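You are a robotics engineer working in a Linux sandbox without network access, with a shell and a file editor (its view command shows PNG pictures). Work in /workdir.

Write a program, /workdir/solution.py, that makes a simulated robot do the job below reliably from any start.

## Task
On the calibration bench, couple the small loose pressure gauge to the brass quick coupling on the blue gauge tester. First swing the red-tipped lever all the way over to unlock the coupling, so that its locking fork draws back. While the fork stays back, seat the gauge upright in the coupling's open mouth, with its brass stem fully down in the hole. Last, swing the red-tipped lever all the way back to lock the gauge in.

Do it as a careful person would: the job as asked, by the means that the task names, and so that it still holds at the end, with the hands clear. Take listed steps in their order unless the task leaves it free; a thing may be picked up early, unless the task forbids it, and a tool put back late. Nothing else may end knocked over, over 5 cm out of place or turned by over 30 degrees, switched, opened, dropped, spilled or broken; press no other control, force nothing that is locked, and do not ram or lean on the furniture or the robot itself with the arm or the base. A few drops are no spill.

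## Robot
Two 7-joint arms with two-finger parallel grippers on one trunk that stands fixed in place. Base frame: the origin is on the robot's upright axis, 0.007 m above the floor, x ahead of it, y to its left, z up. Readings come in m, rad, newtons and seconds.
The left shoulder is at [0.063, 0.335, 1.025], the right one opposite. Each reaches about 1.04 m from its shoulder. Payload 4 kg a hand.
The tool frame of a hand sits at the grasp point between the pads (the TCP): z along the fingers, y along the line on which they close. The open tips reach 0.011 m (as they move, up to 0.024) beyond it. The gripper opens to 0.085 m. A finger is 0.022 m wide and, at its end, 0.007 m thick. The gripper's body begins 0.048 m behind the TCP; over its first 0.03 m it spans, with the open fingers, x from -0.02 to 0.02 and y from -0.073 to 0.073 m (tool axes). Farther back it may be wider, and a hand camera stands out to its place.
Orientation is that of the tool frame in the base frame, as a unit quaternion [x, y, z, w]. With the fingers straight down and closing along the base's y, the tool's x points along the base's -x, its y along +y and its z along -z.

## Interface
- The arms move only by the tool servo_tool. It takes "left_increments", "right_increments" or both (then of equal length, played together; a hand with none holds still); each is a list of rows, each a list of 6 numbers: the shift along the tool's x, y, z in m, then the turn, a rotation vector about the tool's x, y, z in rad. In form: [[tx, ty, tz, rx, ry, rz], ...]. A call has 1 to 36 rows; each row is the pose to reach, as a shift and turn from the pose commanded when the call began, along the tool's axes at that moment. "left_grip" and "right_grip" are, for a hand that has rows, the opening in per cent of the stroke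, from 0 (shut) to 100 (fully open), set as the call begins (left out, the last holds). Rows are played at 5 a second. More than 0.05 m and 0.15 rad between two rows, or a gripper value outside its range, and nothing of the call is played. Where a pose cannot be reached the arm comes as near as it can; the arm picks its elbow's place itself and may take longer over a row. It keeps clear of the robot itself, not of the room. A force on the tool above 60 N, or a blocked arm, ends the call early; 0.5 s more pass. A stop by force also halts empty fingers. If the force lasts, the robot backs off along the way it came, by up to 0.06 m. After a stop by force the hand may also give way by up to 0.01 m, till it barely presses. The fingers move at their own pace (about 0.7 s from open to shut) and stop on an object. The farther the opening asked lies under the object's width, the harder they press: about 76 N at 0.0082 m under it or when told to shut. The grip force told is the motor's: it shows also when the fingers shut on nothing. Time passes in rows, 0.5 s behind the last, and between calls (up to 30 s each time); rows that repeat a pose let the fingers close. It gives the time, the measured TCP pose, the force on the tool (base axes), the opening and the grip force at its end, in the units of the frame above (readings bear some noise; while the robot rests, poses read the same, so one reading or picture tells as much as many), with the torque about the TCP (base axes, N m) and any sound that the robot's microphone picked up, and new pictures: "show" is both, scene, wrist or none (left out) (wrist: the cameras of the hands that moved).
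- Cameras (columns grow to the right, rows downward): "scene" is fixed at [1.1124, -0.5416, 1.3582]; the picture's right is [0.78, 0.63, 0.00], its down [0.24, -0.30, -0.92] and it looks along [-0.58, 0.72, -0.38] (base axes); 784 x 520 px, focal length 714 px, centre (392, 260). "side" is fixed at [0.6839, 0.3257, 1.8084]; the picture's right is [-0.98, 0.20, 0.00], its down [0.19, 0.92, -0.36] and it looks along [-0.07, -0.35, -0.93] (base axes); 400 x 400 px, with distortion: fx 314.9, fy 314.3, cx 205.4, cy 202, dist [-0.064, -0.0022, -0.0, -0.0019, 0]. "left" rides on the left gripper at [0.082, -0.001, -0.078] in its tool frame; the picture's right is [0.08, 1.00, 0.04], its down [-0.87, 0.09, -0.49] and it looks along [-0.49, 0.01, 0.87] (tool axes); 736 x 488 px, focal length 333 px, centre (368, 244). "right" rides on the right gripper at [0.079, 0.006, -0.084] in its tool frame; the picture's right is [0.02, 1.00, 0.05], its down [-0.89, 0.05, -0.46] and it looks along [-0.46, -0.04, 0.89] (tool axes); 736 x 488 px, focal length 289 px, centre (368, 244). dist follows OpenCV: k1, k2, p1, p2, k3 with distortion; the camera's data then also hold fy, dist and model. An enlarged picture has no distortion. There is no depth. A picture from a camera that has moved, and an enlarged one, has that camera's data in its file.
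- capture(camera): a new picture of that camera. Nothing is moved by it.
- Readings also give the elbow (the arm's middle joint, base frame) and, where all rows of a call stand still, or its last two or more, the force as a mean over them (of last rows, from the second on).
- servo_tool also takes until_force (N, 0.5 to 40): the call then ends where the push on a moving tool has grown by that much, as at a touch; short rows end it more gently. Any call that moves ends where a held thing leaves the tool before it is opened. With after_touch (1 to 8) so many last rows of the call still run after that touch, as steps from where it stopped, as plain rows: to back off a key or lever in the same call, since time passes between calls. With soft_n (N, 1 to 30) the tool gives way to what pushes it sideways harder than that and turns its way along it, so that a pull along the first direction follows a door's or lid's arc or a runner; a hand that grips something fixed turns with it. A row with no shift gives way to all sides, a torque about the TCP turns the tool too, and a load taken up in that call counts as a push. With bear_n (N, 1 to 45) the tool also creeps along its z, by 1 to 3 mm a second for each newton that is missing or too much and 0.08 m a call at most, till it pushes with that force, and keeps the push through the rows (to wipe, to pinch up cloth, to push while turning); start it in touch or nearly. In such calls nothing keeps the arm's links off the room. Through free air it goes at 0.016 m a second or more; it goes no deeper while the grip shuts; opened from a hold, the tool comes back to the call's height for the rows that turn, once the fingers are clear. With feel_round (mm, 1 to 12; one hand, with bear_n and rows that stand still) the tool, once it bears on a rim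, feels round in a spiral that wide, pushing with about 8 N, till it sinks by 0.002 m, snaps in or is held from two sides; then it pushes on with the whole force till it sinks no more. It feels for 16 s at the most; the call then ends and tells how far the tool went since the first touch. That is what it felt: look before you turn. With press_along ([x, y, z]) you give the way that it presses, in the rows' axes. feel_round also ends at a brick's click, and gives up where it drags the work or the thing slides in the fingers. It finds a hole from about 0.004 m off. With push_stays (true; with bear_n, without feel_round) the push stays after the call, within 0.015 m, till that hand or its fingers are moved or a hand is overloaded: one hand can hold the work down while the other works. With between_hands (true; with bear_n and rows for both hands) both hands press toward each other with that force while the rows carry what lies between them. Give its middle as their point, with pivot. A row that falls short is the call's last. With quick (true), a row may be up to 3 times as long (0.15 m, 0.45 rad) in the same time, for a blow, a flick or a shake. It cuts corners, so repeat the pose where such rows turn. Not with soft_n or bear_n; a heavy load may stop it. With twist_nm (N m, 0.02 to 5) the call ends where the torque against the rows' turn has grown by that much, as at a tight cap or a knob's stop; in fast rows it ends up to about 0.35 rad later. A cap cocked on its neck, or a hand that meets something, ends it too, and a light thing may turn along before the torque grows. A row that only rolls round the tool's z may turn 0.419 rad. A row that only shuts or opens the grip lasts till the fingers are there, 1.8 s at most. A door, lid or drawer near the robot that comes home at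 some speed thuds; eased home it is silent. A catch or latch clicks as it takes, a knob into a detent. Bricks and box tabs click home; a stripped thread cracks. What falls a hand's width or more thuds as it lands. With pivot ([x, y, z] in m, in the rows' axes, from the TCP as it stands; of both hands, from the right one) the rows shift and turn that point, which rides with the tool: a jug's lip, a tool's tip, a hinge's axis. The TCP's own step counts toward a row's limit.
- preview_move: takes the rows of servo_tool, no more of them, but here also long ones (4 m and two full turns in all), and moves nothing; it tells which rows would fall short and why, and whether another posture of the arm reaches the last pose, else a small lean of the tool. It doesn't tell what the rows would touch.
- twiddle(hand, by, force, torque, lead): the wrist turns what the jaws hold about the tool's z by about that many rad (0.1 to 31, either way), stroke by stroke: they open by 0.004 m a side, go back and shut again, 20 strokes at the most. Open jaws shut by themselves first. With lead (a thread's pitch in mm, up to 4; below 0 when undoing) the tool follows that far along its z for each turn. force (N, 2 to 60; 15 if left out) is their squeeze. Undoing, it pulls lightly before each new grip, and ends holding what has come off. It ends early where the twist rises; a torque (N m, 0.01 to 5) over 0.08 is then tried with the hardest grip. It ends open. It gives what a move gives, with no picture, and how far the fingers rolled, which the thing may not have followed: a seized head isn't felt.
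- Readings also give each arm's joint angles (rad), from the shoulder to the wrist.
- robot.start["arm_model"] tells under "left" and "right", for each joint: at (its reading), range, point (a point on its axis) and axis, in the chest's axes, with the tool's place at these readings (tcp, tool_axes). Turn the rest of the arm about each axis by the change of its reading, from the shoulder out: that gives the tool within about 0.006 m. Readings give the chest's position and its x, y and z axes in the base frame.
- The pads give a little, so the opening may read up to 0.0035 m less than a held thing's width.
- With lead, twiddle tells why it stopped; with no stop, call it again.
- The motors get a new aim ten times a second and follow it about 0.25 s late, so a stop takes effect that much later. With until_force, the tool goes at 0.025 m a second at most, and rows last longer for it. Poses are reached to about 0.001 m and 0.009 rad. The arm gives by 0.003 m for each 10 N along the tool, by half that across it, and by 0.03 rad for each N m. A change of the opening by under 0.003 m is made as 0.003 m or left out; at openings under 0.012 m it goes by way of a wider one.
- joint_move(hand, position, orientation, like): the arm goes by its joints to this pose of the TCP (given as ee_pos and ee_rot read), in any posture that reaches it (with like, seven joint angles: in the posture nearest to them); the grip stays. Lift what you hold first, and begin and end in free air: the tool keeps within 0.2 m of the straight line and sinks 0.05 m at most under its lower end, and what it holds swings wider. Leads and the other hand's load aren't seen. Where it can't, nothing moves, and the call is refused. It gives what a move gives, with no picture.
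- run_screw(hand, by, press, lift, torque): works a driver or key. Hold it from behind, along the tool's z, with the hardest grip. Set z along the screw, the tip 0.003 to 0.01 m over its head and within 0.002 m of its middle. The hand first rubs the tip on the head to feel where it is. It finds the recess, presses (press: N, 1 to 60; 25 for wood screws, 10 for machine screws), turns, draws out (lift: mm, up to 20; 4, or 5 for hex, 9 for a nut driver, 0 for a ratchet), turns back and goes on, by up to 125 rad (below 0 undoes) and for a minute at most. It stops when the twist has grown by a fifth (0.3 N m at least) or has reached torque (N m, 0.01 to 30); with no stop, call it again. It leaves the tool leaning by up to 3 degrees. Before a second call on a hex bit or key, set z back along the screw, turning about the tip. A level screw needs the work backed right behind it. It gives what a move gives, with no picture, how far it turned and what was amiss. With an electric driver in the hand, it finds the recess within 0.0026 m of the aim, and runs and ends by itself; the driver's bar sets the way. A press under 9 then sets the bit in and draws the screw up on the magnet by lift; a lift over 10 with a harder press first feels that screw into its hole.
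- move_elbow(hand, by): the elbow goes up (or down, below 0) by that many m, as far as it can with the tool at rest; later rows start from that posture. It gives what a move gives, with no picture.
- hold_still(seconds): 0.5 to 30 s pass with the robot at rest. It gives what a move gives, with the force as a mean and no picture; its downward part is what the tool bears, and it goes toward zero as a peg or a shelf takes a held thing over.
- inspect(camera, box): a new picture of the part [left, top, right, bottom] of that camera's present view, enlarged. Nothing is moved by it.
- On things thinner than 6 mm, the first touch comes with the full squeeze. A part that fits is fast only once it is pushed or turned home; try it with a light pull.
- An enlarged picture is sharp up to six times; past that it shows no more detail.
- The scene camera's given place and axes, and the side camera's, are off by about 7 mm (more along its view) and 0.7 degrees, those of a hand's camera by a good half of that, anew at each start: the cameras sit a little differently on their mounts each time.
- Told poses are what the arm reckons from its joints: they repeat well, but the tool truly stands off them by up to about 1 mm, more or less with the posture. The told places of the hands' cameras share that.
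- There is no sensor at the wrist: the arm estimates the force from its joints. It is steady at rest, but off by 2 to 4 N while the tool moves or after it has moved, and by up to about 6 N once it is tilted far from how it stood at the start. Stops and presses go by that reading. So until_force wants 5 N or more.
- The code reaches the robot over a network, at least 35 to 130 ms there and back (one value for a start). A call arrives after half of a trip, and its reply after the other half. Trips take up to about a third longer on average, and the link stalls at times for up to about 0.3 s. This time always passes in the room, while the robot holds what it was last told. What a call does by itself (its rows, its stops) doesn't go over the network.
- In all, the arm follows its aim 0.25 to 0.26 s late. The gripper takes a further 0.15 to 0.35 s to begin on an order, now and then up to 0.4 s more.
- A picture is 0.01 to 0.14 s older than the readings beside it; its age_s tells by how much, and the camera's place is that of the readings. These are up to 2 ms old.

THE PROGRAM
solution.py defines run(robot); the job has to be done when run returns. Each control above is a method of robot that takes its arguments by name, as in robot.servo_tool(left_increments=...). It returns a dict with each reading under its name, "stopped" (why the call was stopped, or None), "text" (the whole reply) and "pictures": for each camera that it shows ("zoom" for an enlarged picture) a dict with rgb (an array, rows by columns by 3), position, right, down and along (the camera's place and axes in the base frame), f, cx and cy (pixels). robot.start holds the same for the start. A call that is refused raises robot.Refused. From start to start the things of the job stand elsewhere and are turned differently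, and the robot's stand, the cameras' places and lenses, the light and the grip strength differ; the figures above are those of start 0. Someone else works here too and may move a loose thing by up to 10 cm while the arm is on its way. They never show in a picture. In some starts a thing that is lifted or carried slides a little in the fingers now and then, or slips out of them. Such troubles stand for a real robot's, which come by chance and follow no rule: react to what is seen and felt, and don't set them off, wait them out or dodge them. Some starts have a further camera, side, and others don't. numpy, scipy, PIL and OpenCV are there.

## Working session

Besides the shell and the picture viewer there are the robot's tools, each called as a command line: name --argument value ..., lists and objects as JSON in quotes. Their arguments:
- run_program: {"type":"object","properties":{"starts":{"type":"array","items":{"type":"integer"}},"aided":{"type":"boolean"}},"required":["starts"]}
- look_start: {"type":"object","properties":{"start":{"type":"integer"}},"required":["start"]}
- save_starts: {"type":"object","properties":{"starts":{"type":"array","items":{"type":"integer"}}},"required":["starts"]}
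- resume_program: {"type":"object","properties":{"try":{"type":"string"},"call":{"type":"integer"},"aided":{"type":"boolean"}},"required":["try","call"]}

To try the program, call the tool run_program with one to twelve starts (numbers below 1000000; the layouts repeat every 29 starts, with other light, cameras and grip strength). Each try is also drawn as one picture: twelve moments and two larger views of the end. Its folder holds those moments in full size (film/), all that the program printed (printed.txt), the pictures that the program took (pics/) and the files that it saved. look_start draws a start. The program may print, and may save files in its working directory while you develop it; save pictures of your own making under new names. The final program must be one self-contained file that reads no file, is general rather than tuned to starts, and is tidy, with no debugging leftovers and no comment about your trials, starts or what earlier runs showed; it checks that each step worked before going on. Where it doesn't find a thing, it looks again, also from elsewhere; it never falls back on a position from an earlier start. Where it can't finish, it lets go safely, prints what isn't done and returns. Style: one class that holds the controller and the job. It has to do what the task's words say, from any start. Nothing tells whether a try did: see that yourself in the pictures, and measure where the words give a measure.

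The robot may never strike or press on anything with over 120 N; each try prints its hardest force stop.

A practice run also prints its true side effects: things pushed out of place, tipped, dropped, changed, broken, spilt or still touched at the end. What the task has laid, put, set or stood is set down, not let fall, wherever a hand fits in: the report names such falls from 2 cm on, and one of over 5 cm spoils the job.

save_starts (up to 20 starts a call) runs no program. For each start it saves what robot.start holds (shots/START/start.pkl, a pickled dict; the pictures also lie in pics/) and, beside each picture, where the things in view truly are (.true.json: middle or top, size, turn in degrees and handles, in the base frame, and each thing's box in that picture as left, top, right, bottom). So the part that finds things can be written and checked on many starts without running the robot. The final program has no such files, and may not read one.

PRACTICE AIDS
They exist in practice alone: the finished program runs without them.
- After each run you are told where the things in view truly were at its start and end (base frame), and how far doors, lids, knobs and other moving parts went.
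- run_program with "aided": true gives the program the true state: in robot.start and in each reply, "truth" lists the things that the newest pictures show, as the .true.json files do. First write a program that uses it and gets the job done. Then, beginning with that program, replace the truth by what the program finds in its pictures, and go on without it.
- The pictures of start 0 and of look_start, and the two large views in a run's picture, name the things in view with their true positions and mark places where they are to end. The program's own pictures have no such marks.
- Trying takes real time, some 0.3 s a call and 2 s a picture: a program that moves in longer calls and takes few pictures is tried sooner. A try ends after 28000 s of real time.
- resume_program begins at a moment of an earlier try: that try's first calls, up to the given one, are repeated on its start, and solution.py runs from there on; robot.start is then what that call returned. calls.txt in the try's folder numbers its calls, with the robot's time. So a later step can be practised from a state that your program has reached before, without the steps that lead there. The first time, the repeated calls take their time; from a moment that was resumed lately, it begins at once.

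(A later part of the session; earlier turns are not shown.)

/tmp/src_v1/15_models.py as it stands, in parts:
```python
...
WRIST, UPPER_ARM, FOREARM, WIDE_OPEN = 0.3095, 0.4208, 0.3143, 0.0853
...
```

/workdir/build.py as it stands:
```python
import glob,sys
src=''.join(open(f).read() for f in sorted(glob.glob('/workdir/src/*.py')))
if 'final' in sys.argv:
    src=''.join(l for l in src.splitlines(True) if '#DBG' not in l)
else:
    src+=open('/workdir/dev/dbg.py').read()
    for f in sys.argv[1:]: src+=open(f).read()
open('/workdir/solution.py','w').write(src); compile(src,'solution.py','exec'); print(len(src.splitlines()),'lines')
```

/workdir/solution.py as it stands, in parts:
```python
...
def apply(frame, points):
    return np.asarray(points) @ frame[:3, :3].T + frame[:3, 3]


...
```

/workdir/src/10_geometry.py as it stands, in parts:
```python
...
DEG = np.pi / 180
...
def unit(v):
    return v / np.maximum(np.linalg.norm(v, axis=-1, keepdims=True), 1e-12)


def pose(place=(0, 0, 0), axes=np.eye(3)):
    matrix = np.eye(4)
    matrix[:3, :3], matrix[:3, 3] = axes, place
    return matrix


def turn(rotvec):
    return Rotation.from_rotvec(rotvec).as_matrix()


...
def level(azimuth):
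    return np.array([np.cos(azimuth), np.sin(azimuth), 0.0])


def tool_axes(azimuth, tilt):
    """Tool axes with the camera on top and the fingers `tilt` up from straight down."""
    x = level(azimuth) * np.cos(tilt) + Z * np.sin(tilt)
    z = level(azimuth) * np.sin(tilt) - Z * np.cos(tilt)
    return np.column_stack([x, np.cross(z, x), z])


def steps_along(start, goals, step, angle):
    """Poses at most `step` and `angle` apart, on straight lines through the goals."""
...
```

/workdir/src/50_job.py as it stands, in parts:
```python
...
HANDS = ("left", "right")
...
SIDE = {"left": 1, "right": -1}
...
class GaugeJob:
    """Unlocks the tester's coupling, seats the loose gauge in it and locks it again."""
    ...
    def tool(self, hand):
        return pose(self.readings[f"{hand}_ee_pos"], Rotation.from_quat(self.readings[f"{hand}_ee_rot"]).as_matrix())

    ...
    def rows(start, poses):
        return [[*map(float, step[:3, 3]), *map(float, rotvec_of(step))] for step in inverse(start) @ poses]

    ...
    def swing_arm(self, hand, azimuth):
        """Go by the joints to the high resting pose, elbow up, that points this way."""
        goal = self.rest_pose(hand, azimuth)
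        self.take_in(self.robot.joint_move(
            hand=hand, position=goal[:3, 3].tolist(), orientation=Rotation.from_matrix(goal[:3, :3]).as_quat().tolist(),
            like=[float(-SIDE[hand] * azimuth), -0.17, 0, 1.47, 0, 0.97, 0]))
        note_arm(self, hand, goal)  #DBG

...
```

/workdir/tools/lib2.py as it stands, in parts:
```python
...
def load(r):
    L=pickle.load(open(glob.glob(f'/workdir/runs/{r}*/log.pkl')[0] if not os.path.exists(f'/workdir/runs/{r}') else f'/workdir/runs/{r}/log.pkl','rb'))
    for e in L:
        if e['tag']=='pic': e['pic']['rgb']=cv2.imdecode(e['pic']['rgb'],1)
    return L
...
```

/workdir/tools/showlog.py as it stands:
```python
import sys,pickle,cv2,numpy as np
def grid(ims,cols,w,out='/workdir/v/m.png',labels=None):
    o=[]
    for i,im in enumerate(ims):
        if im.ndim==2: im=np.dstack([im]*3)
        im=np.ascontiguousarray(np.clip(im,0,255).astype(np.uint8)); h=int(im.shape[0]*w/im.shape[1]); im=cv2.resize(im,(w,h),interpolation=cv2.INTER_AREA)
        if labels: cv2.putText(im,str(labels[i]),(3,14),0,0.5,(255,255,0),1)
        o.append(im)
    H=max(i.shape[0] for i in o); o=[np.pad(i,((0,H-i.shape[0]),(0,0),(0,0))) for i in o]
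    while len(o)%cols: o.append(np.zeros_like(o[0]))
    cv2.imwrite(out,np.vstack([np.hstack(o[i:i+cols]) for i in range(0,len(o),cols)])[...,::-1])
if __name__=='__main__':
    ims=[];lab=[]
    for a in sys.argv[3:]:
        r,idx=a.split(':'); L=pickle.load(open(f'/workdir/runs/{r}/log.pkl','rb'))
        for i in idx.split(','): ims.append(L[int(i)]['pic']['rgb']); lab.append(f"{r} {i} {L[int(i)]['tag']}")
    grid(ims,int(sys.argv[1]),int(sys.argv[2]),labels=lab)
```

View /workdir/runs/014_start5/film.png

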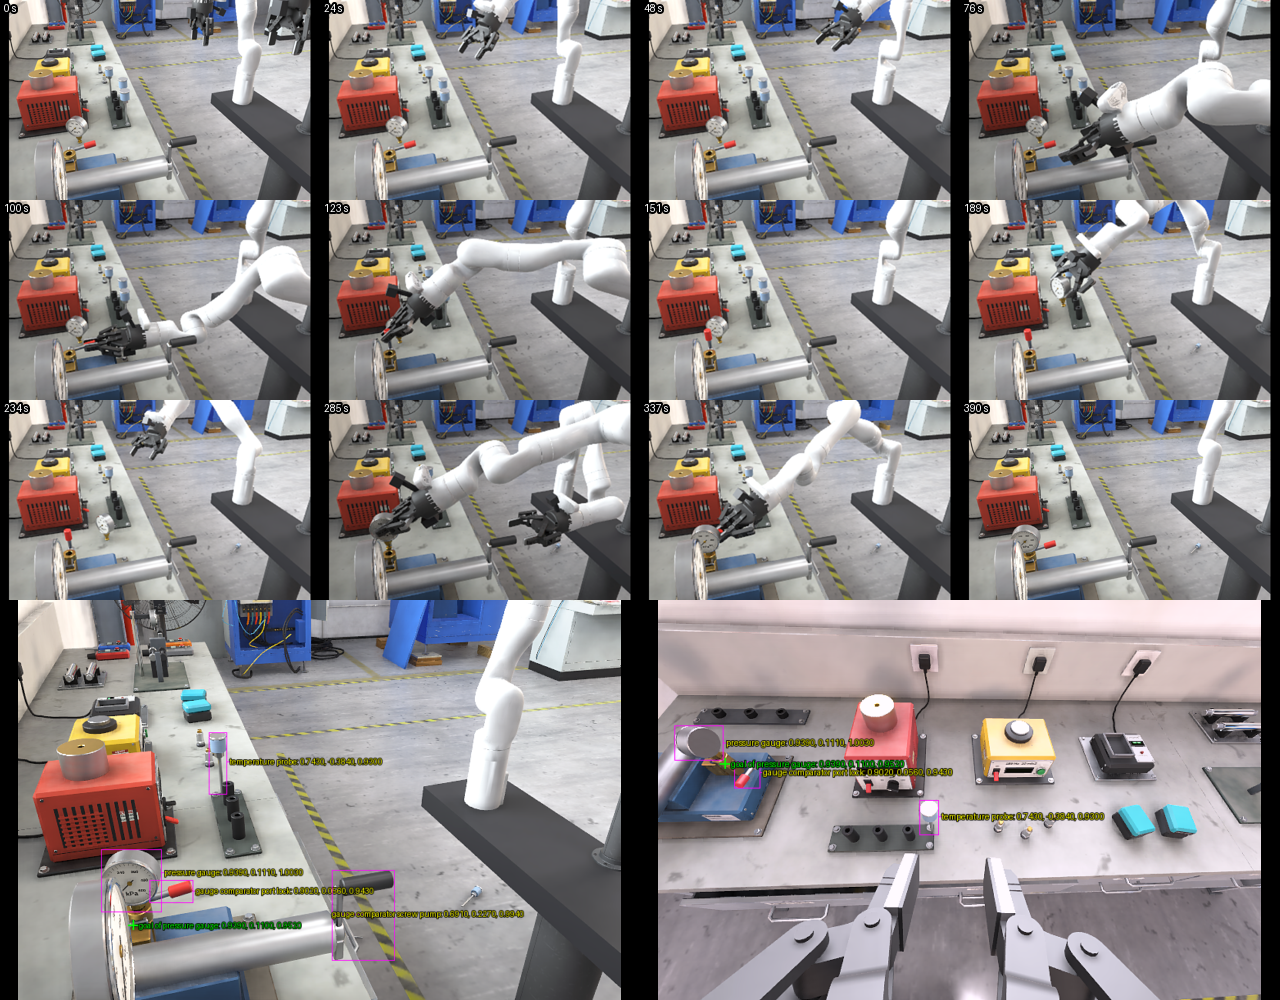

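```bash
cd /workdir && sed -n 60,90p runs/014_start5/calls.txt | cut -c1-200; grep -E "^1[2-9][0-9]/" runs/014_start5/notes.txt | cut -c1-150; ls runs/014_start5/film runs/014_start4/film; cat tools/show.py
```

```text
60 129.2 s servo_tool
61 131.6 s servo_tool
62 131.7 s preview_move
63 134.4 s servo_tool
64 134.5 s inspect
65 134.6 s preview_move
66 139.4 s servo_tool
67 139.5 s inspect
68 144.6 s servo_tool
69 150.9 s joint_move
70 152.2 s servo_tool
71 152.3 s preview_move
72 158.1 s servo_tool
73 158.1 s inspect
74 161.3 s servo_tool
75 163.5 s servo_tool
76 165.6 s servo_tool
77 165.8 s preview_move
78 168.6 s servo_tool
79 174.5 s servo_tool
80 175.9 s servo_tool
81 181.9 s joint_move
82 182.0 s preview_move
83 188.9 s servo_tool
84 190.7 s servo_tool
85 193.5 s servo_tool
86 196.0 s servo_tool
87 198.4 s servo_tool
88 203.3 s servo_tool
89 203.4 s preview_move
90 207.0 s servo_tool
123/55   feel 0.716 aim 0 true 0 F [-1.3 1.5 2.3] M [-0.6 0.2 -0.9]
124/56   feel 0.657 aim -2.0 true -0 F [-13.5 3.0 3.3] M [0.2 -0.3 0.8]
125/57   feel -0.28 aim -4.0 true -0 F [-27.8 6.2 1.5] M [0.0 -0.8 -0.1]
126/58   feel -0.491 aim -6.0 true -0 F [-25.4 7.2 1.6] M [-0.1 -0.2 -0.9]
127/59   feel -0.585 aim -8.0 true -0 F [-17.5 3.8 0.7] M [0.1 -0.7 -0.5]
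132/61 vantage left 7.8 36.0 0.27 cost 0.0827 0.0827
134/63   arm left [0.4 0.7 -0.4 1.6 2.0 0.8 -2.2] elbow z 135.0 off 0.213 0.248
134/64 vantage left -52.2 47.0 0.27 cost 0.971 1.8
139/66   arm left [-0.6 1.2 -1.6 1.1 1.0 0.8 0.2] elbow z 118.3 off 0.908 0.246
139/67 coupling 0.534 [939.4 110.3 851.8] -4.0 err [0.3 0.3 -0.2] -0.00412 lever 0 0.93 true 0.1
139/67 STEP seating the gauge
139/67 pick right 0.068 1.6 cost 11.7 (az 22 tilt 48 roll -42) seat False
151/69   arm left [-0.3 -0.2 -0.0 1.5 -0.0 1.0 0.0] elbow z 144.0 off 0.669 0.317
158/72   arm right [-2.5 -1.4 -1.4 1.0 -2.1 1.2 1.5] elbow z 110.2 off 3.1 0.369
158/73 last look gauge 0.571 [1.8 -2.0 1.5]
164/75 hold 0.0672 75.3 [-0.8 -0.5 0.6] [0.2 -0.1 0.6]
166/76 aside 0.371 [-110.0 -200.0 68.0] (az -1 tilt 48 roll -42)
169/78   arm right [-2.2 -1.5 -1.2 1.2 -1.8 1.1 1.0] elbow z 106.3 off 12.6 2.1
182/81   arm right [-0.2 -0.2 0.0 1.5 -0.0 1.0 0.0] elbow z 143.9 off 0.3 0.228
191/84   arm right [0.5 0.8 0.1 1.3 0.8 0.4 -0.4] elbow z 131.3 off 1.0 0.246
194/85 STOP stopped in row 12 (right hand): the force on the tool changed by as mu [-0.8 -0.9 -2.4]
runs/014_start4/film:
00_0s.png
01_67s.png
02_102s.png
03_173s.png
04_281s.png
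05_461s.png
06_658s.png
07_907s.png
08_1122s.png
09_1383s.png
10_1620s.png
11_1985s.png

runs/014_start5/film:
00_0s.png
01_24s.png
02_48s.png
03_76s.png
04_100s.png
05_123s.png
06_151s.png
07_189s.png
08_234s.png
09_285s.png
10_337s.png
11_390s.png
from lib2 import *
ims=[];lab=[]
for a in sys.argv[3:]:
    r,idx=a.split(':'); L=load(r)
    for part in idx.split(','):
        lo,hi=(part.split('-')*2)[:2]
        for e in pics(L,int(lo),int(hi)): ims.append(e['pic']['rgb']); lab.append(f"{r} {e['call']} {e['cam']}")
grid(ims,int(sys.argv[1]),int(sys.argv[2]),labels=lab)
```

```bash
cd /workdir && sed -n 80,92p runs/014_start4/calls.txt | cut -c1-300; grep -E "^1[5-8][0-9]/" runs/014_start4/notes.txt | cut -c1-150; python3 tools/show.py 2 640 014_start4:83,96 014_start5:73,93; 
```

```text
80 166.1 s preview_move
81 172.2 s servo_tool
82 173.3 s servo_tool
83 173.3 s inspect
84 176.6 s servo_tool
85 178.3 s servo_tool
86 180.4 s servo_tool
87 182.7 s servo_tool
88 185.1 s servo_tool
89 191.1 s servo_tool
90 191.8 s servo_tool
91 191.9 s preview_move
92 195.4 s servo_tool
164/78   arm right [-0.2 -0.2 -0.0 1.5 -0.0 1.0 0.0] elbow z 144.0 off 0.47 0.335
173/82   arm left [0.2 1.0 -0.5 1.2 0.9 0.0 -0.5] elbow z 126.2 off 3.2 0.461
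173/83 last look gauge 0.622 [-1.3 -0.4 -0.4]
178/85 hold 0.0239 41.9 [1.9 -2.3 0.0] [-0.4 -0.2 -0.3]
180/86 LOST stopped in row 7 (left hand): the held thing left the tool; the commanded pose is now the measured one 0 st position: [-0.0, -0.0, 1.0248]
185/88 SETBACK the gauge slipped out of the fingers
```

View /workdir/v/m.png

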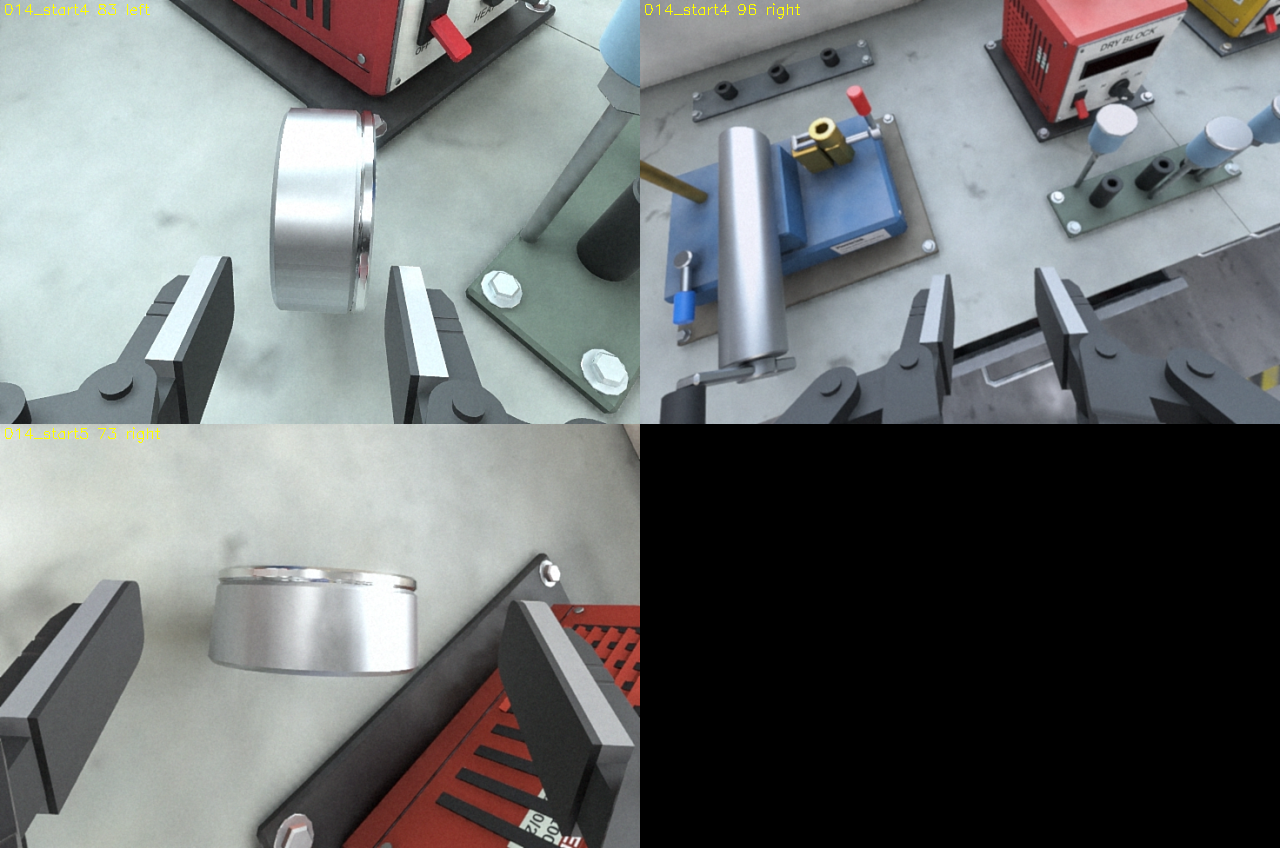

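View /workdir/runs/014_start4/film.png

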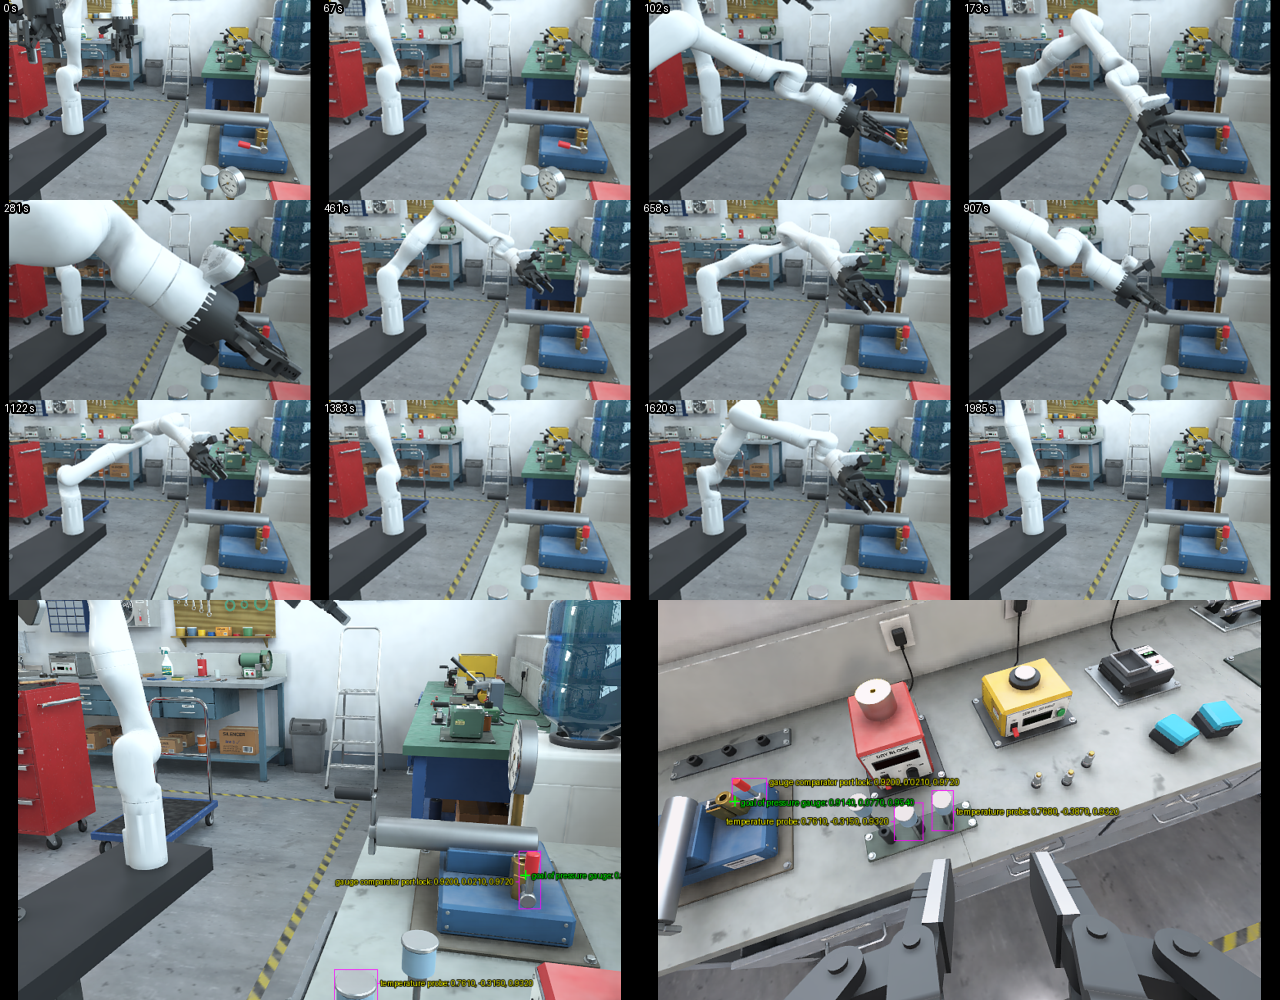

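```bash
cd /workdir && cat > /tmp/x1.py <<'EOF'
import numpy as np
from scipy.spatial.transform import Rotation as R
def run(robot):
    def tr(r):
        g=[t for t in r.get('truth') or [] if t['name']=='pressure gauge']
        print(round(r['t'],2), r['left_ee_pos'], r['left_opening'], r['left_finger_force'], (r['stopped'] or '')[:60], g and (g[0]['centre'], g[0]['yaw'], g[0].get('tilt')), [l for l in r['text'].splitlines() if 'ound' in l or 'thud' in l])
        return r
    r=tr(robot.servo_tool(left_increments=[[0]*6]*4,left_grip=GRIP))
    up=R.from_quat(r['left_ee_rot']).inv().apply([0,0,1])
    r=tr(robot.servo_tool(left_increments=[[*map(float,up*0.06*min(k,7)/7),0,0,0] for k in range(1,9)]))
    for k in range(3): tr(robot.capture(camera='left'))
    tr(robot.hold_still(seconds=2))
GRIP=18
EOF
cp /tmp/x1.py solution.py
```

```text
(no output)
```

resume_program --try "014_start4" --call 84 --aided true

```text
start 4: the program crashed; ended at 181 s after 3 calls; force stops 0; side effects: none; picture: runs/015_start4/film.png
truly, at the start (base frame, m): gauge comparator port lock middle [0.887, 0.018, 0.944], turned to 80.0 degrees (shut 0.0, open 80.0); pressure gauge middle [0.847, -0.135, 0.905], turned -41.0 degrees; gauge comparator test port top [0.914, 0.077, 0.954], turned -84.0 degrees; gauge comparator screw pump middle [0.651, 0.151, 0.996], turned to -0.0 degrees (shut 0.0, open 3600.0); gauge comparator vent valve middle [0.778, 0.275, 0.922], turned to 0.0 degrees (shut 0.0, open 90.0)
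truly, at the end (base frame, m): gauge comparator port lock middle [0.92, 0.021, 0.972], turned to 0.0 degrees (shut 0.0, open 80.0); pressure gauge middle [0.749, -0.159, 0.869], turned 139.0 degrees; gauge comparator test port top [0.914, 0.077, 0.954], turned -84.0 degrees; temperature probe middle [0.805, -0.229, 0.932], turned -86.0 degrees; dry block calibrator power switch middle [0.901, -0.264, 0.903], turned to -0.0 degrees (shut 0.0, open 56.0); temperature probe middle [0.761, -0.315, 0.932], turned -96.0 degrees; dry block calibrator heat knob middle [0.912, -0.327, 0.906], turned to 0.0 degrees (shut 0.0, open 120.0); gauge comparator locking fork middle [0.911, 0.108, 0.964], slid to 0.0 (shut 0.0, open 0.018); temperature probe middle [0.768, -0.387, 0.932], turned -75.0 degrees; calibration bench gauges drawer middle [0.774, -0.088, 0.722], slid to 0.061 (shut 0.0, open 0.326); gauge comparator screw pump middle [0.651, 0.151, 0.996], turned to -0.0 degrees (shut 0.0, open 3600.0); gauge comparator vent valve middle [0.778, 0.275, 0.922], turned to 0.0 degrees (shut 0.0, open 90.0)
truly, parts that move: gauge comparator port lock turns from 0 (shut) to 80 (open) degrees: 80 at the start, 0 to 80 on the way, 0 at the end; gauge comparator screw pump turns from 0 (shut) to 3600 (open) degrees: -0 at the start, -0 to -0 on the way, -0 at the end; gauge comparator vent valve turns from 0 (shut) to 90 (open) degrees: 0 at the start, 0 to 0 on the way, 0 at the end; dry block calibrator power switch turns from 0 (shut) to 56 (open) degrees: -0 at the start, -0 to -0 on the way, -0 at the end; gauge comparator locking fork slides from 0 (shut) to 18 (open) mm: 18 at the start, 0 to 18 on the way, 0 at the end; dry block calibrator heat knob turns from 0 (shut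) to 120 (open) degrees: 0 at the start, 0 to 0 on the way, 0 at the end; calibration bench gauges drawer slides from 0 (shut) to 326 (open) mm: 61 at the start, 61 to 61 on the way, 61 at the end; calibration bench sensors drawer slides from 0 (shut) to 326 (open) mm: 0 at the start, 0 to 0 on the way, 0 at the end
178.3 [0.8435, -0.1332, 0.9246] 0.0239 35.4  ([0.846, -0.135, 0.905], -42.0, 0) []
180.5 [0.8435, -0.133, 0.9852] 0.0148 0.1 stopped in row 8 (left hand): the held thing left the tool;  ([0.753, -0.161, 0.869], 141.0, 92) ['heard: thud']
Traceback (most recent call last):
  File "solution.py", line 11, in run
    for k in range(3): tr(robot.capture(camera='left'))
                       ~~^^^^^^^^^^^^^^^^^^^^^^^^^^^^^^
  File "solution.py", line 6, in tr
    print(round(r['t'],2), r['left_ee_pos'], r['left_opening'], r['left_finger_force'], (r['stopped'] or '')[:60], g and (g[0]['centre'], g[0]['yaw'], g[0].get('tilt')), [l for l in r['text'].splitlines() if 'ound' in l or 'thud' in l])
                ~^^^^^
KeyError: 't'
```

```bash
cd /workdir && cat > /tmp/x1.py <<'EOF'
import numpy as np
from scipy.spatial.transform import Rotation as R
def run(robot):
    last=[None]
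    def tr(r):
        g=[t for t in r.get('truth') or [] if t['name']=='pressure gauge']
        s=(r.get('t'), r.get('left_opening'), r.get('left_finger_force'), (r['stopped'] or '')[:60], g and (g[0]['centre'], g[0]['yaw'], g[0].get('tilt')))
        if s!=last[0]: print(*[x for x in s if x])
        else: print('.',end='')
        last[0]=s
        return r
    r=tr(robot.servo_tool(left_increments=[[0]*6]*4,left_grip=GRIP))
    up=R.from_quat(r['left_ee_rot']).inv().apply([0,0,1])
    r=tr(robot.servo_tool(left_increments=[[*map(float,up*0.06*k/3),0,0,0] for k in range(1,4)]))
    for k in range(28): tr(robot.capture(camera='left'))
    tr(robot.hold_still(seconds=1))
GRIP=0
EOF
cp /tmp/x1.py solution.py
```

```text
(no output)
```

resume_program --try "014_start4" --call 84 --aided true

```text
start 4: the program ran to its end; ended at 183 s after 31 calls; force stops 0; side effects: gauge is still touched; picture: runs/016_start4/film.png
truly, at the start (base frame, m): gauge comparator port lock middle [0.887, 0.018, 0.944], turned to 80.0 degrees (shut 0.0, open 80.0); pressure gauge middle [0.847, -0.135, 0.905], turned -41.0 degrees; gauge comparator test port top [0.914, 0.077, 0.954], turned -84.0 degrees; gauge comparator screw pump middle [0.651, 0.151, 0.996], turned to -0.0 degrees (shut 0.0, open 3600.0); gauge comparator vent valve middle [0.778, 0.275, 0.922], turned to 0.0 degrees (shut 0.0, open 90.0)
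truly, at the end (base frame, m): gauge comparator port lock middle [0.92, 0.021, 0.972], turned to 0.0 degrees (shut 0.0, open 80.0); pressure gauge middle [0.846, -0.136, 0.966], turned -42.0 degrees; gauge comparator test port top [0.914, 0.077, 0.954], turned -84.0 degrees; temperature probe middle [0.805, -0.229, 0.932], turned -86.0 degrees; dry block calibrator power switch middle [0.901, -0.264, 0.903], turned to -0.0 degrees (shut 0.0, open 56.0); temperature probe middle [0.761, -0.315, 0.932], turned -96.0 degrees; dry block calibrator heat knob middle [0.912, -0.327, 0.906], turned to 0.0 degrees (shut 0.0, open 120.0); gauge comparator locking fork middle [0.911, 0.108, 0.964], slid to 0.0 (shut 0.0, open 0.018); temperature probe middle [0.768, -0.387, 0.932], turned -75.0 degrees; calibration bench gauges drawer middle [0.774, -0.088, 0.722], slid to 0.061 (shut 0.0, open 0.326); gauge comparator screw pump middle [0.651, 0.151, 0.996], turned to -0.0 degrees (shut 0.0, open 3600.0); gauge comparator vent valve middle [0.778, 0.275, 0.922], turned to 0.0 degrees (shut 0.0, open 90.0)
truly, parts that move: gauge comparator port lock turns from 0 (shut) to 80 (open) degrees: 80 at the start, 0 to 80 on the way, 0 at the end; gauge comparator screw pump turns from 0 (shut) to 3600 (open) degrees: -0 at the start, -0 to -0 on the way, -0 at the end; gauge comparator vent valve turns from 0 (shut) to 90 (open) degrees: 0 at the start, 0 to 0 on the way, 0 at the end; dry block calibrator power switch turns from 0 (shut) to 56 (open) degrees: -0 at the start, -0 to -0 on the way, -0 at the end; dry block calibrator heat knob turns from 0 (shut) to 120 (open) degrees: 0 at the start, 0 to 0 on the way, 0 at the end; calibration bench gauges drawer slides from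 0 (shut) to 326 (open) mm: 61 at the start, 61 to 61 on the way, 61 at the end; gauge comparator locking fork slides from 0 (shut) to 18 (open) mm: 0 at the start, 0 to 0 on the way, 0 at the end
178.3 0.0239 42.0 ([0.846, -0.135, 0.905], -42.0, 0)
180.2 0.0239 42.2 ([0.846, -0.136, 0.966], -42.0, 0)
([0.846, -0.136, 0.966], -42.0, 0)
...........................183.3 0.0239 41.4 ([0.846, -0.136, 0.966], -42.0, 0)
```

```bash
cd /workdir && sed -i 's/up\*0.06\*k\/3),0,0,0\] for k in range(1,4)/up*0.06*min(k,7)\/7),0,0,0] for k in range(1,9)/; s/range(28)/range(2)/; s/^GRIP=0/GRIP=24/' /tmp/x1.py && cp /tmp/x1.py solution.py
```

```text
(no output)
```

resume_program --try "014_start4" --call 84 --aided true

```text
start 4: the program ran to its end; ended at 182 s after 5 calls; force stops 0; side effects: gauge is still touched; picture: runs/017_start4/film.png
truly, at the start (base frame, m): gauge comparator port lock middle [0.887, 0.018, 0.944], turned to 80.0 degrees (shut 0.0, open 80.0); pressure gauge middle [0.847, -0.135, 0.905], turned -41.0 degrees; gauge comparator test port top [0.914, 0.077, 0.954], turned -84.0 degrees; gauge comparator screw pump middle [0.651, 0.151, 0.996], turned to -0.0 degrees (shut 0.0, open 3600.0); gauge comparator vent valve middle [0.778, 0.275, 0.922], turned to 0.0 degrees (shut 0.0, open 90.0)
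truly, at the end (base frame, m): gauge comparator port lock middle [0.92, 0.021, 0.972], turned to 0.0 degrees (shut 0.0, open 80.0); pressure gauge middle [0.846, -0.136, 0.965], turned -42.0 degrees; gauge comparator test port top [0.914, 0.077, 0.954], turned -84.0 degrees; temperature probe middle [0.805, -0.229, 0.932], turned -86.0 degrees; dry block calibrator power switch middle [0.901, -0.264, 0.903], turned to -0.0 degrees (shut 0.0, open 56.0); temperature probe middle [0.761, -0.315, 0.932], turned -96.0 degrees; dry block calibrator heat knob middle [0.912, -0.327, 0.906], turned to 0.0 degrees (shut 0.0, open 120.0); gauge comparator locking fork middle [0.911, 0.108, 0.964], slid to 0.0 (shut 0.0, open 0.018); temperature probe middle [0.768, -0.387, 0.932], turned -75.0 degrees; calibration bench gauges drawer middle [0.774, -0.088, 0.722], slid to 0.061 (shut 0.0, open 0.326); gauge comparator screw pump middle [0.651, 0.151, 0.996], turned to -0.0 degrees (shut 0.0, open 3600.0); gauge comparator vent valve middle [0.778, 0.275, 0.922], turned to 0.0 degrees (shut 0.0, open 90.0)
truly, parts that move: gauge comparator port lock turns from 0 (shut) to 80 (open) degrees: 80 at the start, 0 to 80 on the way, 0 at the end; gauge comparator screw pump turns from 0 (shut) to 3600 (open) degrees: -0 at the start, -0 to -0 on the way, -0 at the end; gauge comparator vent valve turns from 0 (shut) to 90 (open) degrees: 0 at the start, 0 to 0 on the way, 0 at the end; dry block calibrator power switch turns from 0 (shut) to 56 (open) degrees: -0 at the start, -0 to -0 on the way, -0 at the end; dry block calibrator heat knob turns from 0 (shut) to 120 (open) degrees: 0 at the start, 0 to 0 on the way, 0 at the end; calibration bench gauges drawer slides from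 0 (shut) to 326 (open) mm: 61 at the start, 61 to 61 on the way, 61 at the end; gauge comparator locking fork slides from 0 (shut) to 18 (open) mm: 0 at the start, 0 to 0 on the way, 0 at the end
178.3 0.0239 20.6 ([0.847, -0.135, 0.905], -42.0, 0)
180.4 0.0239 20.6 ([0.846, -0.135, 0.965], -42.0, 0)
([0.846, -0.135, 0.965], -42.0, 0)
.182.1 0.0239 20.0 ([0.846, -0.136, 0.965], -42.0, 0)
```

```bash
cd /workdir && grep -h "arm right" runs/014_start5/notes.txt | cut -c1-90 | head -14; echo; grep -h "  arm" runs/014_start[1236]/notes.txt | awk '{z=$13; if (z<122) print}' | cut -c1-90; python3 - <<'EOF'
import pickle,numpy as np
d=pickle.load(open('/workdir/shots/0/start.pkl','rb'))
m=d['arm_model']['right']
np.set_printoptions(precision=3,suppress=True)
for k,v in m.items(): print(k,np.array(v).round(3).tolist())
EOF
```

```text
16/2   arm right [-0.0 -0.2 -0.0 1.5 -0.0 1.0 0.0] elbow z 144.0 off 0.54 0.399
24/11   arm right [0.1 0.2 -0.2 1.6 0.1 0.5 -0.1] elbow z 143.5 off 2.6 0.581
26/14   arm right [0.9 0.5 0.3 1.3 0.5 0.9 -1.0] elbow z 140.0 off 0.832 0.179
30/17   arm right [-0.6 0.6 -0.8 1.2 -0.1 0.9 0.8] elbow z 137.3 off 0.884 0.291
33/20   arm right [-1.6 0.1 -1.6 1.9 -0.7 0.5 1.1] elbow z 144.3 off 0.694 0.153
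36/23   arm right [-2.5 0.1 -3.1 2.0 0.9 0.5 -1.1] elbow z 144.5 off 0.739 0.236
51/26   arm right [-2.3 -0.8 -2.7 1.3 0.7 0.5 -1.3] elbow z 132.0 off 0.587 0.298
60/29   arm right [-2.7 -1.1 -1.7 1.3 -2.0 1.6 1.6] elbow z 122.0 off 0.805 0.223
158/72   arm right [-2.5 -1.4 -1.4 1.0 -2.1 1.2 1.5] elbow z 110.2 off 3.1 0.369
169/78   arm right [-2.2 -1.5 -1.2 1.2 -1.8 1.1 1.0] elbow z 106.3 off 12.6 2.1
182/81   arm right [-0.2 -0.2 0.0 1.5 -0.0 1.0 0.0] elbow z 143.9 off 0.3 0.228
191/84   arm right [0.5 0.8 0.1 1.3 0.8 0.4 -0.4] elbow z 131.3 off 1.0 0.246
207/90   arm right [0.3 0.1 0.0 1.7 -0.1 0.5 0.1] elbow z 144.1 off 0.42 0.135
210/93   arm right [1.1 0.4 0.5 1.4 0.5 0.9 -1.0] elbow z 140.9 off 0.889 0.185

137/62   arm left [-2.0 -1.5 -1.7 2.0 0.0 -0.7 -1.5] elbow z 104.7 off 1.5 0.361
177/81   arm right [0.4 1.1 -0.5 1.5 2.8 1.0 -2.5] elbow z 121.3 off 2.7 0.391
337/147   arm left [-1.0 1.2 -1.5 1.4 0.8 0.7 0.5] elbow z 119.3 off 1.3 0.349
54/29   arm right [-1.7 -1.1 -2.5 1.5 -2.0 -0.9 0.8] elbow z 121.5 off 0.795 0.213
70/35   arm left [-1.2 1.1 -1.1 1.5 2.6 -0.8 -1.3] elbow z 121.8 off 1.6 0.254
at [0.066, 0.293, -0.552, 1.278, 0.152, 1.613, 2.549]
range [[-3.054, 3.054], [-2.199, 2.199], [-3.054, 3.054], [0.035, 2.531], [-3.054, 3.054], [-2.042, 2.042], [-3.054, 3.054]]
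point [[0.06, -0.33, -0.128], [0.06, -0.335, 0.0], [0.121, -0.338, 0.201], [0.178, -0.328, 0.404], [0.348, -0.207, 0.413], [0.435, -0.148, 0.418], [0.435, -0.148, 0.25]]
axis [[0.0, 0.0, 1.0], [-0.066, 0.998, 0.0], [-0.288, -0.019, -0.957], [-0.557, 0.816, 0.151], [-0.829, -0.558, -0.041], [-0.558, 0.83, 0.0], [0.001, 0.0, 1.0]]Traceback (most recent call last):
  File "<stdin>", line 5, in <module>
numpy._core._exceptions._UFuncOutputCastingError: Cannot cast ufunc 'multiply' output from dtype('float64') to dtype('bool') with casting rule 'same_kind'
```

```bash
cd /workdir && cat > dev/e8.py <<'EOF'
def run(robot):
    j=GaugeJob(robot); out=[]
    for h in HANDS: j.swing_arm(h,SIDE[h]*0.0 if h=='right' else 0.6)
    h='right'; S=j.shoulder[h]
    def P(az,s,z,taz,tilt,roll=0):
        R=tool_axes(taz*DEG,tilt*DEG)@turn(Z*roll*DEG); return pose(S+level(az*DEG)*s+Z*z+R[:,2]*WRIST,R)
    goals=[P(10,.45,.3,10,60),P(-15,.45,.3,50,60),P(10,.25,.4,20,45),P(25,.45,.3,-30,60),P(10,.2,.35,0,45),P(15,.55,.2,22,68,-42),P(0,.23,.5,0,50),P(20,.55,.2,60,70),P(10,.4,.45,10,50),P(20,.55,.2,-30,70)]
    start=j.tool(h); out.append((start,j.readings[f'{h}_joint angles'],j.readings[f'{h}_elbow'],j.readings['t'],-1))
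    for gi,g in enumerate(goals):
        ps=steps_along(start,[g],0.028,0.1)+[g]*4
        for k in range(0,len(ps),2):
            part=ps[k:k+2]; r=robot.servo_tool(right_increments=j.rows(start,part)); start=part[-1]
            out.append((start,r[f'{h}_joint angles'],r[f'{h}_elbow'],r['t'],gi))
    pickle.dump(out,open('traj.pkl','wb'))
    for by in (0.3,0.3):
        try:
            r=robot.move_elbow(hand=h,by=by); print(r['t'],r[f'{h}_joint angles'],r[f'{h}_elbow'],r['stopped'],r['text'].splitlines()[-1])
        except Exception as e: print('refused',e)
EOF
python3 build.py dev/e8.py
```

```text
1512 lines
```

run_program --starts '[0]' --aided true

```text
start 0: the program ran to its end; ended at 112 s after 85 calls; force stops 0; side effects: none; picture: runs/018_start0/film.png
truly, at the start (base frame, m): gauge comparator port lock middle [0.878, -0.002, 0.934], turned to 80.0 degrees (shut 0.0, open 80.0); pressure gauge middle [0.693, -0.002, 0.894], turned -176.0 degrees; gauge comparator test port top [0.909, 0.055, 0.943], turned -89.0 degrees; gauge comparator screw pump middle [0.652, 0.148, 0.985], turned to -0.0 degrees (shut 0.0, open 3600.0); temperature probe middle [0.769, -0.213, 0.921], turned -43.0 degrees; temperature probe middle [0.732, -0.338, 0.921], turned -110.0 degrees
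truly, at the end (base frame, m): gauge comparator port lock middle [0.878, -0.002, 0.934], turned to 80.0 degrees (shut 0.0, open 80.0); pressure gauge middle [0.693, -0.002, 0.894], turned -176.0 degrees; gauge comparator test port top [0.909, 0.055, 0.943], turned -89.0 degrees; temperature probe middle [0.769, -0.213, 0.921], turned -43.0 degrees; temperature probe middle [0.732, -0.338, 0.921], turned -110.0 degrees; dry block calibrator power switch middle [0.87, -0.285, 0.892], turned to -0.0 degrees (shut 0.0, open 56.0); dry block calibrator heat knob middle [0.876, -0.348, 0.895], turned to 0.0 degrees (shut 0.0, open 120.0); temperature probe middle [0.75, -0.454, 0.921], turned -111.0 degrees; gauge comparator locking fork middle [0.909, 0.067, 0.953], slid to 0.018 (shut 0.0, open 0.018); vibration calibrator power switch middle [0.919, -0.63, 0.884], turned to -0.0 degrees (shut 0.0, open 56.0); vibration sensor middle [0.776, -0.629, 0.867], turned -90.0 degrees
truly, parts that move: gauge comparator port lock turns from 0 (shut) to 80 (open) degrees: 80 at the start, 80 to 80 on the way, 80 at the end; gauge comparator screw pump turns from 0 (shut) to 3600 (open) degrees: -0 at the start, -0 to -0 on the way, -0 at the end; dry block calibrator power switch turns from 0 (shut) to 56 (open) degrees: -0 at the start, -0 to -0 on the way, -0 at the end; dry block calibrator heat knob turns from 0 (shut) to 120 (open) degrees: 0 at the start, 0 to 0 on the way, 0 at the end; gauge comparator locking fork slides from 0 (shut) to 18 (open) mm: 18 at the start, 18 to 18 on the way, 18 at the end; calibration bench gauges drawer slides from 0 (shut) to 326 (open) mm: 60 at the start, 60 to 60 on the way, 60 at the end; gauge comparator vent valve turns from 0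 (shut) to 90 (open) degrees: 0 at the start, 0 to 0 on the way, 0 at the end; vibration calibrator power switch turns from 0 (shut) to 56 (open) degrees: -0 at the start, -0 to -0 on the way, -0 at the end
110.1 [-2.52, -0.74, -2.527, 1.307, 1.052, 0.483, -1.642] [0.2832, -0.15, 1.333] None chest axes: [[1.0, 0.0, 0.0], [0.0, 1.0, 0.0], [0.0, 0.0, 1.0]]
111.6 [-2.693, -0.686, -2.861, 1.316, 1.337, 0.632, -1.773] [0.2939, -0.1979, 1.3491] None chest axes: [[1.0, 0.0, 0.0], [0.0, 1.0, 0.0], [0.0, 0.0, 1.0]]
```

```bash
cd /workdir/tools && cat > kin.py <<'EOF'
from lib2 import *
D=pickle.load(open('/workdir/shots/0/start.pkl','rb'))
CH=pose(D['chest position'],np.transpose(D['chest axes']))
def fk(q,h='right'):
    m=D['arm_model'][h]; T=CH.copy(); ax=[];pt=[]
    for i in range(7):
        a=np.array(m['axis'][i]);p=np.array(m['point'][i]); ax.append(T[:3,:3]@a); pt.append(apply(T,p))
        R=turn(unit(a)*(q[i]-m['at'][i])); T=T@pose(p-R@p,R)
    T=T@pose(m['tcp'],np.transpose(m['tool_axes']))
    J=np.array([np.r_[np.cross(a,T[:3,3]-p),a] for a,p in zip(ax,pt)]).T
    return T,J,np.array(pt)
def null(J): return np.linalg.svd(J)[2][-1]
EOF
cat > /tmp/a.py <<'EOF'
from kin import *
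L=pickle.load(open('/workdir/runs/018_start0/traj.pkl','rb'))
np.set_printoptions(precision=2)
n0=None
for a,b in zip(L,L[1:]):
    qa,qb=np.array(a[1]),np.array(b[1]); T,J,pt=fk((qa+qb)/2); n=null(J)
    if n0 is not None and n@n0<0: n=-n
    n0=n
    print(b[4],qb,'dq %.2f null %.3f'%(np.linalg.norm(qb-qa),n@(qb-qa)),'ez %.2f'%b[2][2])
EOF
python3 - < /tmp/a.py
```

```text
0 [ 0.   -0.1  -0.02  1.52 -0.01  0.82  0.01] dq 0.18 null -0.001 ez 1.44
0 [ 0.02 -0.03 -0.05  1.56  0.01  0.68 -0.02] dq 0.17 null 0.003 ez 1.45
0 [ 0.04  0.06 -0.07  1.57  0.04  0.55 -0.04] dq 0.17 null 0.000 ez 1.44
0 [ 0.06  0.15 -0.07  1.57  0.05  0.43 -0.05] dq 0.15 null 0.001 ez 1.44
0 [ 0.1   0.26 -0.07  1.55  0.08  0.33 -0.07] dq 0.16 null -0.002 ez 1.43
0 [ 0.1   0.37 -0.08  1.51  0.08  0.22 -0.05] dq 0.16 null -0.001 ez 1.42
0 [ 0.1   0.37 -0.08  1.51  0.08  0.22 -0.05] dq 0.00 null -0.001 ez 1.42
0 [ 0.1   0.37 -0.08  1.51  0.08  0.22 -0.05] dq 0.00 null 0.000 ez 1.42
1 [-0.45  0.4  -0.69  1.56 -0.07  0.25  0.38] dq 0.94 null 0.008 ez 1.41
1 [-0.79  0.52 -1.07  1.56 -0.11  0.37  0.66] dq 0.61 null 0.008 ez 1.39
1 [-0.95  0.66 -1.28  1.52 -0.1   0.55  0.87] dq 0.41 null 0.003 ez 1.36
1 [-0.99  0.72 -1.33  1.48 -0.09  0.66  0.95] dq 0.16 null 0.001 ez 1.35
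1 [-0.99  0.72 -1.33  1.48 -0.09  0.66  0.95] dq 0.00 null -0.001 ez 1.35
1 [-0.99  0.71 -1.33  1.48 -0.09  0.66  0.95] dq 0.00 null -0.000 ez 1.35
2 [-1.13  0.45 -1.37  1.66 -0.18  0.58  0.77] dq 0.41 null -0.000 ez 1.41
2 [-1.5   0.16 -1.59  1.74 -0.36  0.65  0.69] dq 0.56 null -0.059 ez 1.44
2 [-2.05  0.2  -2.34  1.76  0.1   0.74  0.07] dq 1.21 null 0.036 ez 1.44
2 [-2.05  0.2  -2.34  1.76  0.1   0.74  0.07] dq 0.00 null 0.003 ez 1.44
2 [-2.05  0.2  -2.34  1.76  0.1   0.74  0.07] dq 0.00 null 0.000 ez 1.44
3 [-2.12  0.11 -2.38  1.77  0.21  0.62 -0.16] dq 0.31 null 0.023 ez 1.44
3 [-2.16 -0.   -2.4   1.76  0.41  0.54 -0.48] dq 0.40 null 0.021 ez 1.45
3 [-2.22 -0.13 -2.44  1.71  0.58  0.53 -0.81] dq 0.40 null -0.134 ez 1.44
3 [-2.17 -0.3  -2.32  1.63  0.64  0.54 -1.04] dq 0.33 null 0.020 ez 1.43
3 [-2.21 -0.47 -2.29  1.5   0.62  0.6  -1.19] dq 0.27 null -0.023 ez 1.40
3 [-2.21 -0.47 -2.29  1.5   0.62  0.6  -1.19] dq 0.01 null -0.001 ez 1.40
3 [-2.21 -0.47 -2.29  1.5   0.62  0.6  -1.19] dq 0.00 null 0.000 ez 1.40
4 [-2.14 -0.29 -2.29  1.67  0.7   0.55 -1.14] dq 0.28 null -0.020 ez 1.43
4 [-2.06 -0.11 -2.28  1.8   0.74  0.55 -1.03] dq 0.26 null 0.045 ez 1.44
4 [-1.98  0.09 -2.29  1.91  0.79  0.62 -0.95] dq 0.27 null 0.045 ez 1.44
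4 [-2.01  0.27 -2.39  1.98  0.77  0.7  -0.82] dq 0.28 null -0.093 ez 1.43
4 [-1.98  0.36 -2.42  2.    0.76  0.77 -0.76] dq 0.13 null 0.014 ez 1.42
4 [-1.98  0.36 -2.42  2.    0.76  0.77 -0.76] dq 0.00 null 0.001 ez 1.42
4 [-1.98  0.36 -2.42  2.    0.76  0.77 -0.76] dq 0.00 null 0.000 ez 1.42
5 [-1.87  0.23 -2.24  1.98  0.75  0.58 -0.67] dq 0.33 null 0.024 ez 1.44
5 [-1.65  0.05 -1.88  1.95  0.5   0.35 -0.35] dq 0.65 null 0.003 ez 1.45
5 [-2.15 -0.13 -2.24  1.9  -0.35  0.2   0.55] dq 1.41 null -0.081 ez 1.44
5 [-2.57 -0.21 -2.69  1.84 -0.63  0.11  0.93] dq 0.79 null 0.040 ez 1.44
5 [-2.88 -0.31 -3.08  1.76 -0.68  0.02  1.14] dq 0.56 null 0.037 ez 1.43
5 [-2.74 -0.44 -2.88  1.63 -1.73  0.14  2.24] dq 1.55 null 1.419 ez 1.41
5 [-2.61 -0.59 -2.62  1.48 -1.79  0.34  2.29] dq 0.41 null 0.308 ez 1.37
5 [-2.59 -0.75 -2.48  1.3  -1.8   0.47  2.26] dq 0.31 null 0.203 ez 1.33
5 [-2.59 -0.75 -2.48  1.3  -1.81  0.47  2.27] dq 0.01 null -0.003 ez 1.33
5 [-2.59 -0.75 -2.48  1.3  -1.81  0.47  2.27] dq 0.00 null 0.000 ez 1.33
6 [-2.55 -0.62 -2.47  1.42 -1.7   0.43  2.13] dq 0.25 null -0.004 ez 1.36
6 [-2.49 -0.5  -2.42  1.52 -1.53  0.39  1.9 ] dq 0.34 null 0.001 ez 1.39
6 [-2.37 -0.41 -2.27  1.57 -1.28  0.39  1.57] dq 0.47 null 0.013 ez 1.41
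6 [-2.2  -0.33 -2.06  1.6  -1.03  0.46  1.25] dq 0.50 null 0.009 ez 1.42
6 [-1.97 -0.26 -1.81  1.61 -0.78  0.52  0.94] dq 0.53 null -0.040 ez 1.43
6 [-1.68 -0.22 -1.49  1.58 -0.61  0.65  0.7 ] dq 0.54 null -0.011 ez 1.43
6 [-1.43 -0.25 -1.13  1.54 -0.59  0.82  0.59] dq 0.48 null -0.041 ez 1.43
6 [-1.35 -0.29 -0.91  1.48 -0.61  1.02  0.53] dq 0.33 null -0.024 ez 1.43
6 [-1.37 -0.31 -0.84  1.43 -0.63  1.13  0.5 ] dq 0.15 null 0.025 ez 1.42
6 [-1.37 -0.31 -0.84  1.43 -0.63  1.13  0.5 ] dq 0.00 null 0.000 ez 1.42
6 [-1.37 -0.31 -0.84  1.43 -0.63  1.13  0.5 ] dq 0.00 null 0.000 ez 1.42
7 [-1.31 -0.29 -0.91  1.51 -0.67  1.01  0.55] dq 0.19 null -0.024 ez 1.43
7 [-1.3  -0.24 -1.05  1.58 -0.71  0.88  0.6 ] dq 0.22 null 0.019 ez 1.43
7 [-1.36 -0.15 -1.3   1.62 -0.68  0.71  0.64] dq 0.33 null -0.002 ez 1.44
7 [-1.81 -0.17 -1.75  1.65 -0.93  0.68  0.89] dq 0.72 null 0.089 ez 1.44
7 [-2.03 -0.27 -1.95  1.66 -1.22  0.73  1.17] dq 0.52 null 0.009 ez 1.43
7 [-2.16 -0.37 -2.06  1.64 -1.45  0.81  1.38] dq 0.38 null 0.020 ez 1.41
7 [-2.27 -0.48 -2.17  1.58 -1.62  0.9   1.54] dq 0.31 null -0.010 ez 1.40
7 [-2.35 -0.6  -2.26  1.5  -1.74  0.98  1.63] dq 0.25 null -0.013 ez 1.37
7 [-2.41 -0.72 -2.33  1.38 -1.83  1.04  1.71] dq 0.23 null -0.004 ez 1.34
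7 [-2.44 -0.78 -2.35  1.3  -1.87  1.07  1.72] dq 0.12 null 0.016 ez 1.32
7 [-2.44 -0.78 -2.35  1.3  -1.87  1.07  1.72] dq 0.00 null -0.000 ez 1.32
7 [-2.44 -0.78 -2.35  1.3  -1.87  1.07  1.72] dq 0.00 null 0.000 ez 1.32
8 [-2.4  -0.68 -2.29  1.38 -1.77  1.    1.62] dq 0.22 null -0.013 ez 1.35
8 [-2.36 -0.6  -2.22  1.43 -1.64  0.94  1.48] dq 0.24 null -0.006 ez 1.37
8 [-2.29 -0.54 -2.11  1.44 -1.49  0.9   1.3 ] dq 0.27 null 0.021 ez 1.38
8 [-2.25 -0.49 -2.01  1.42 -1.32  0.89  1.1 ] dq 0.29 null -0.020 ez 1.39
8 [-2.2  -0.47 -1.89  1.37 -1.17  0.92  0.91] dq 0.28 null 0.011 ez 1.40
8 [-2.18 -0.47 -1.77  1.29 -1.04  1.    0.73] dq 0.27 null 0.007 ez 1.40
8 [-2.22 -0.47 -1.71  1.2  -0.94  1.09  0.58] dq 0.23 null -0.029 ez 1.40
8 [-2.22 -0.48 -1.71  1.2  -0.94  1.09  0.58] dq 0.00 null 0.001 ez 1.40
8 [-2.22 -0.48 -1.71  1.2  -0.94  1.09  0.58] dq 0.00 null 0.000 ez 1.40
9 [-2.15 -0.58 -1.66  1.33 -0.99  0.84  0.53] dq 0.32 null 0.000 ez 1.37
9 [-2.15 -0.73 -1.64  1.4  -1.06  0.64  0.43] dq 0.28 null -0.000 ez 1.33
9 [-2.19 -0.94 -1.6   1.39 -1.1   0.53  0.21] dq 0.33 null -0.002 ez 1.27
9 [-2.24 -1.21 -1.46  1.3  -1.12  0.55 -0.12] dq 0.46 null 0.061 ez 1.17
9 [-2.24 -1.21 -1.46  1.3  -1.12  0.55 -0.12] dq 0.00 null 0.000 ez 1.17
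9 [-2.24 -1.21 -1.46  1.3  -1.12  0.55 -0.12] dq 0.00 null 0.000 ez 1.17
```

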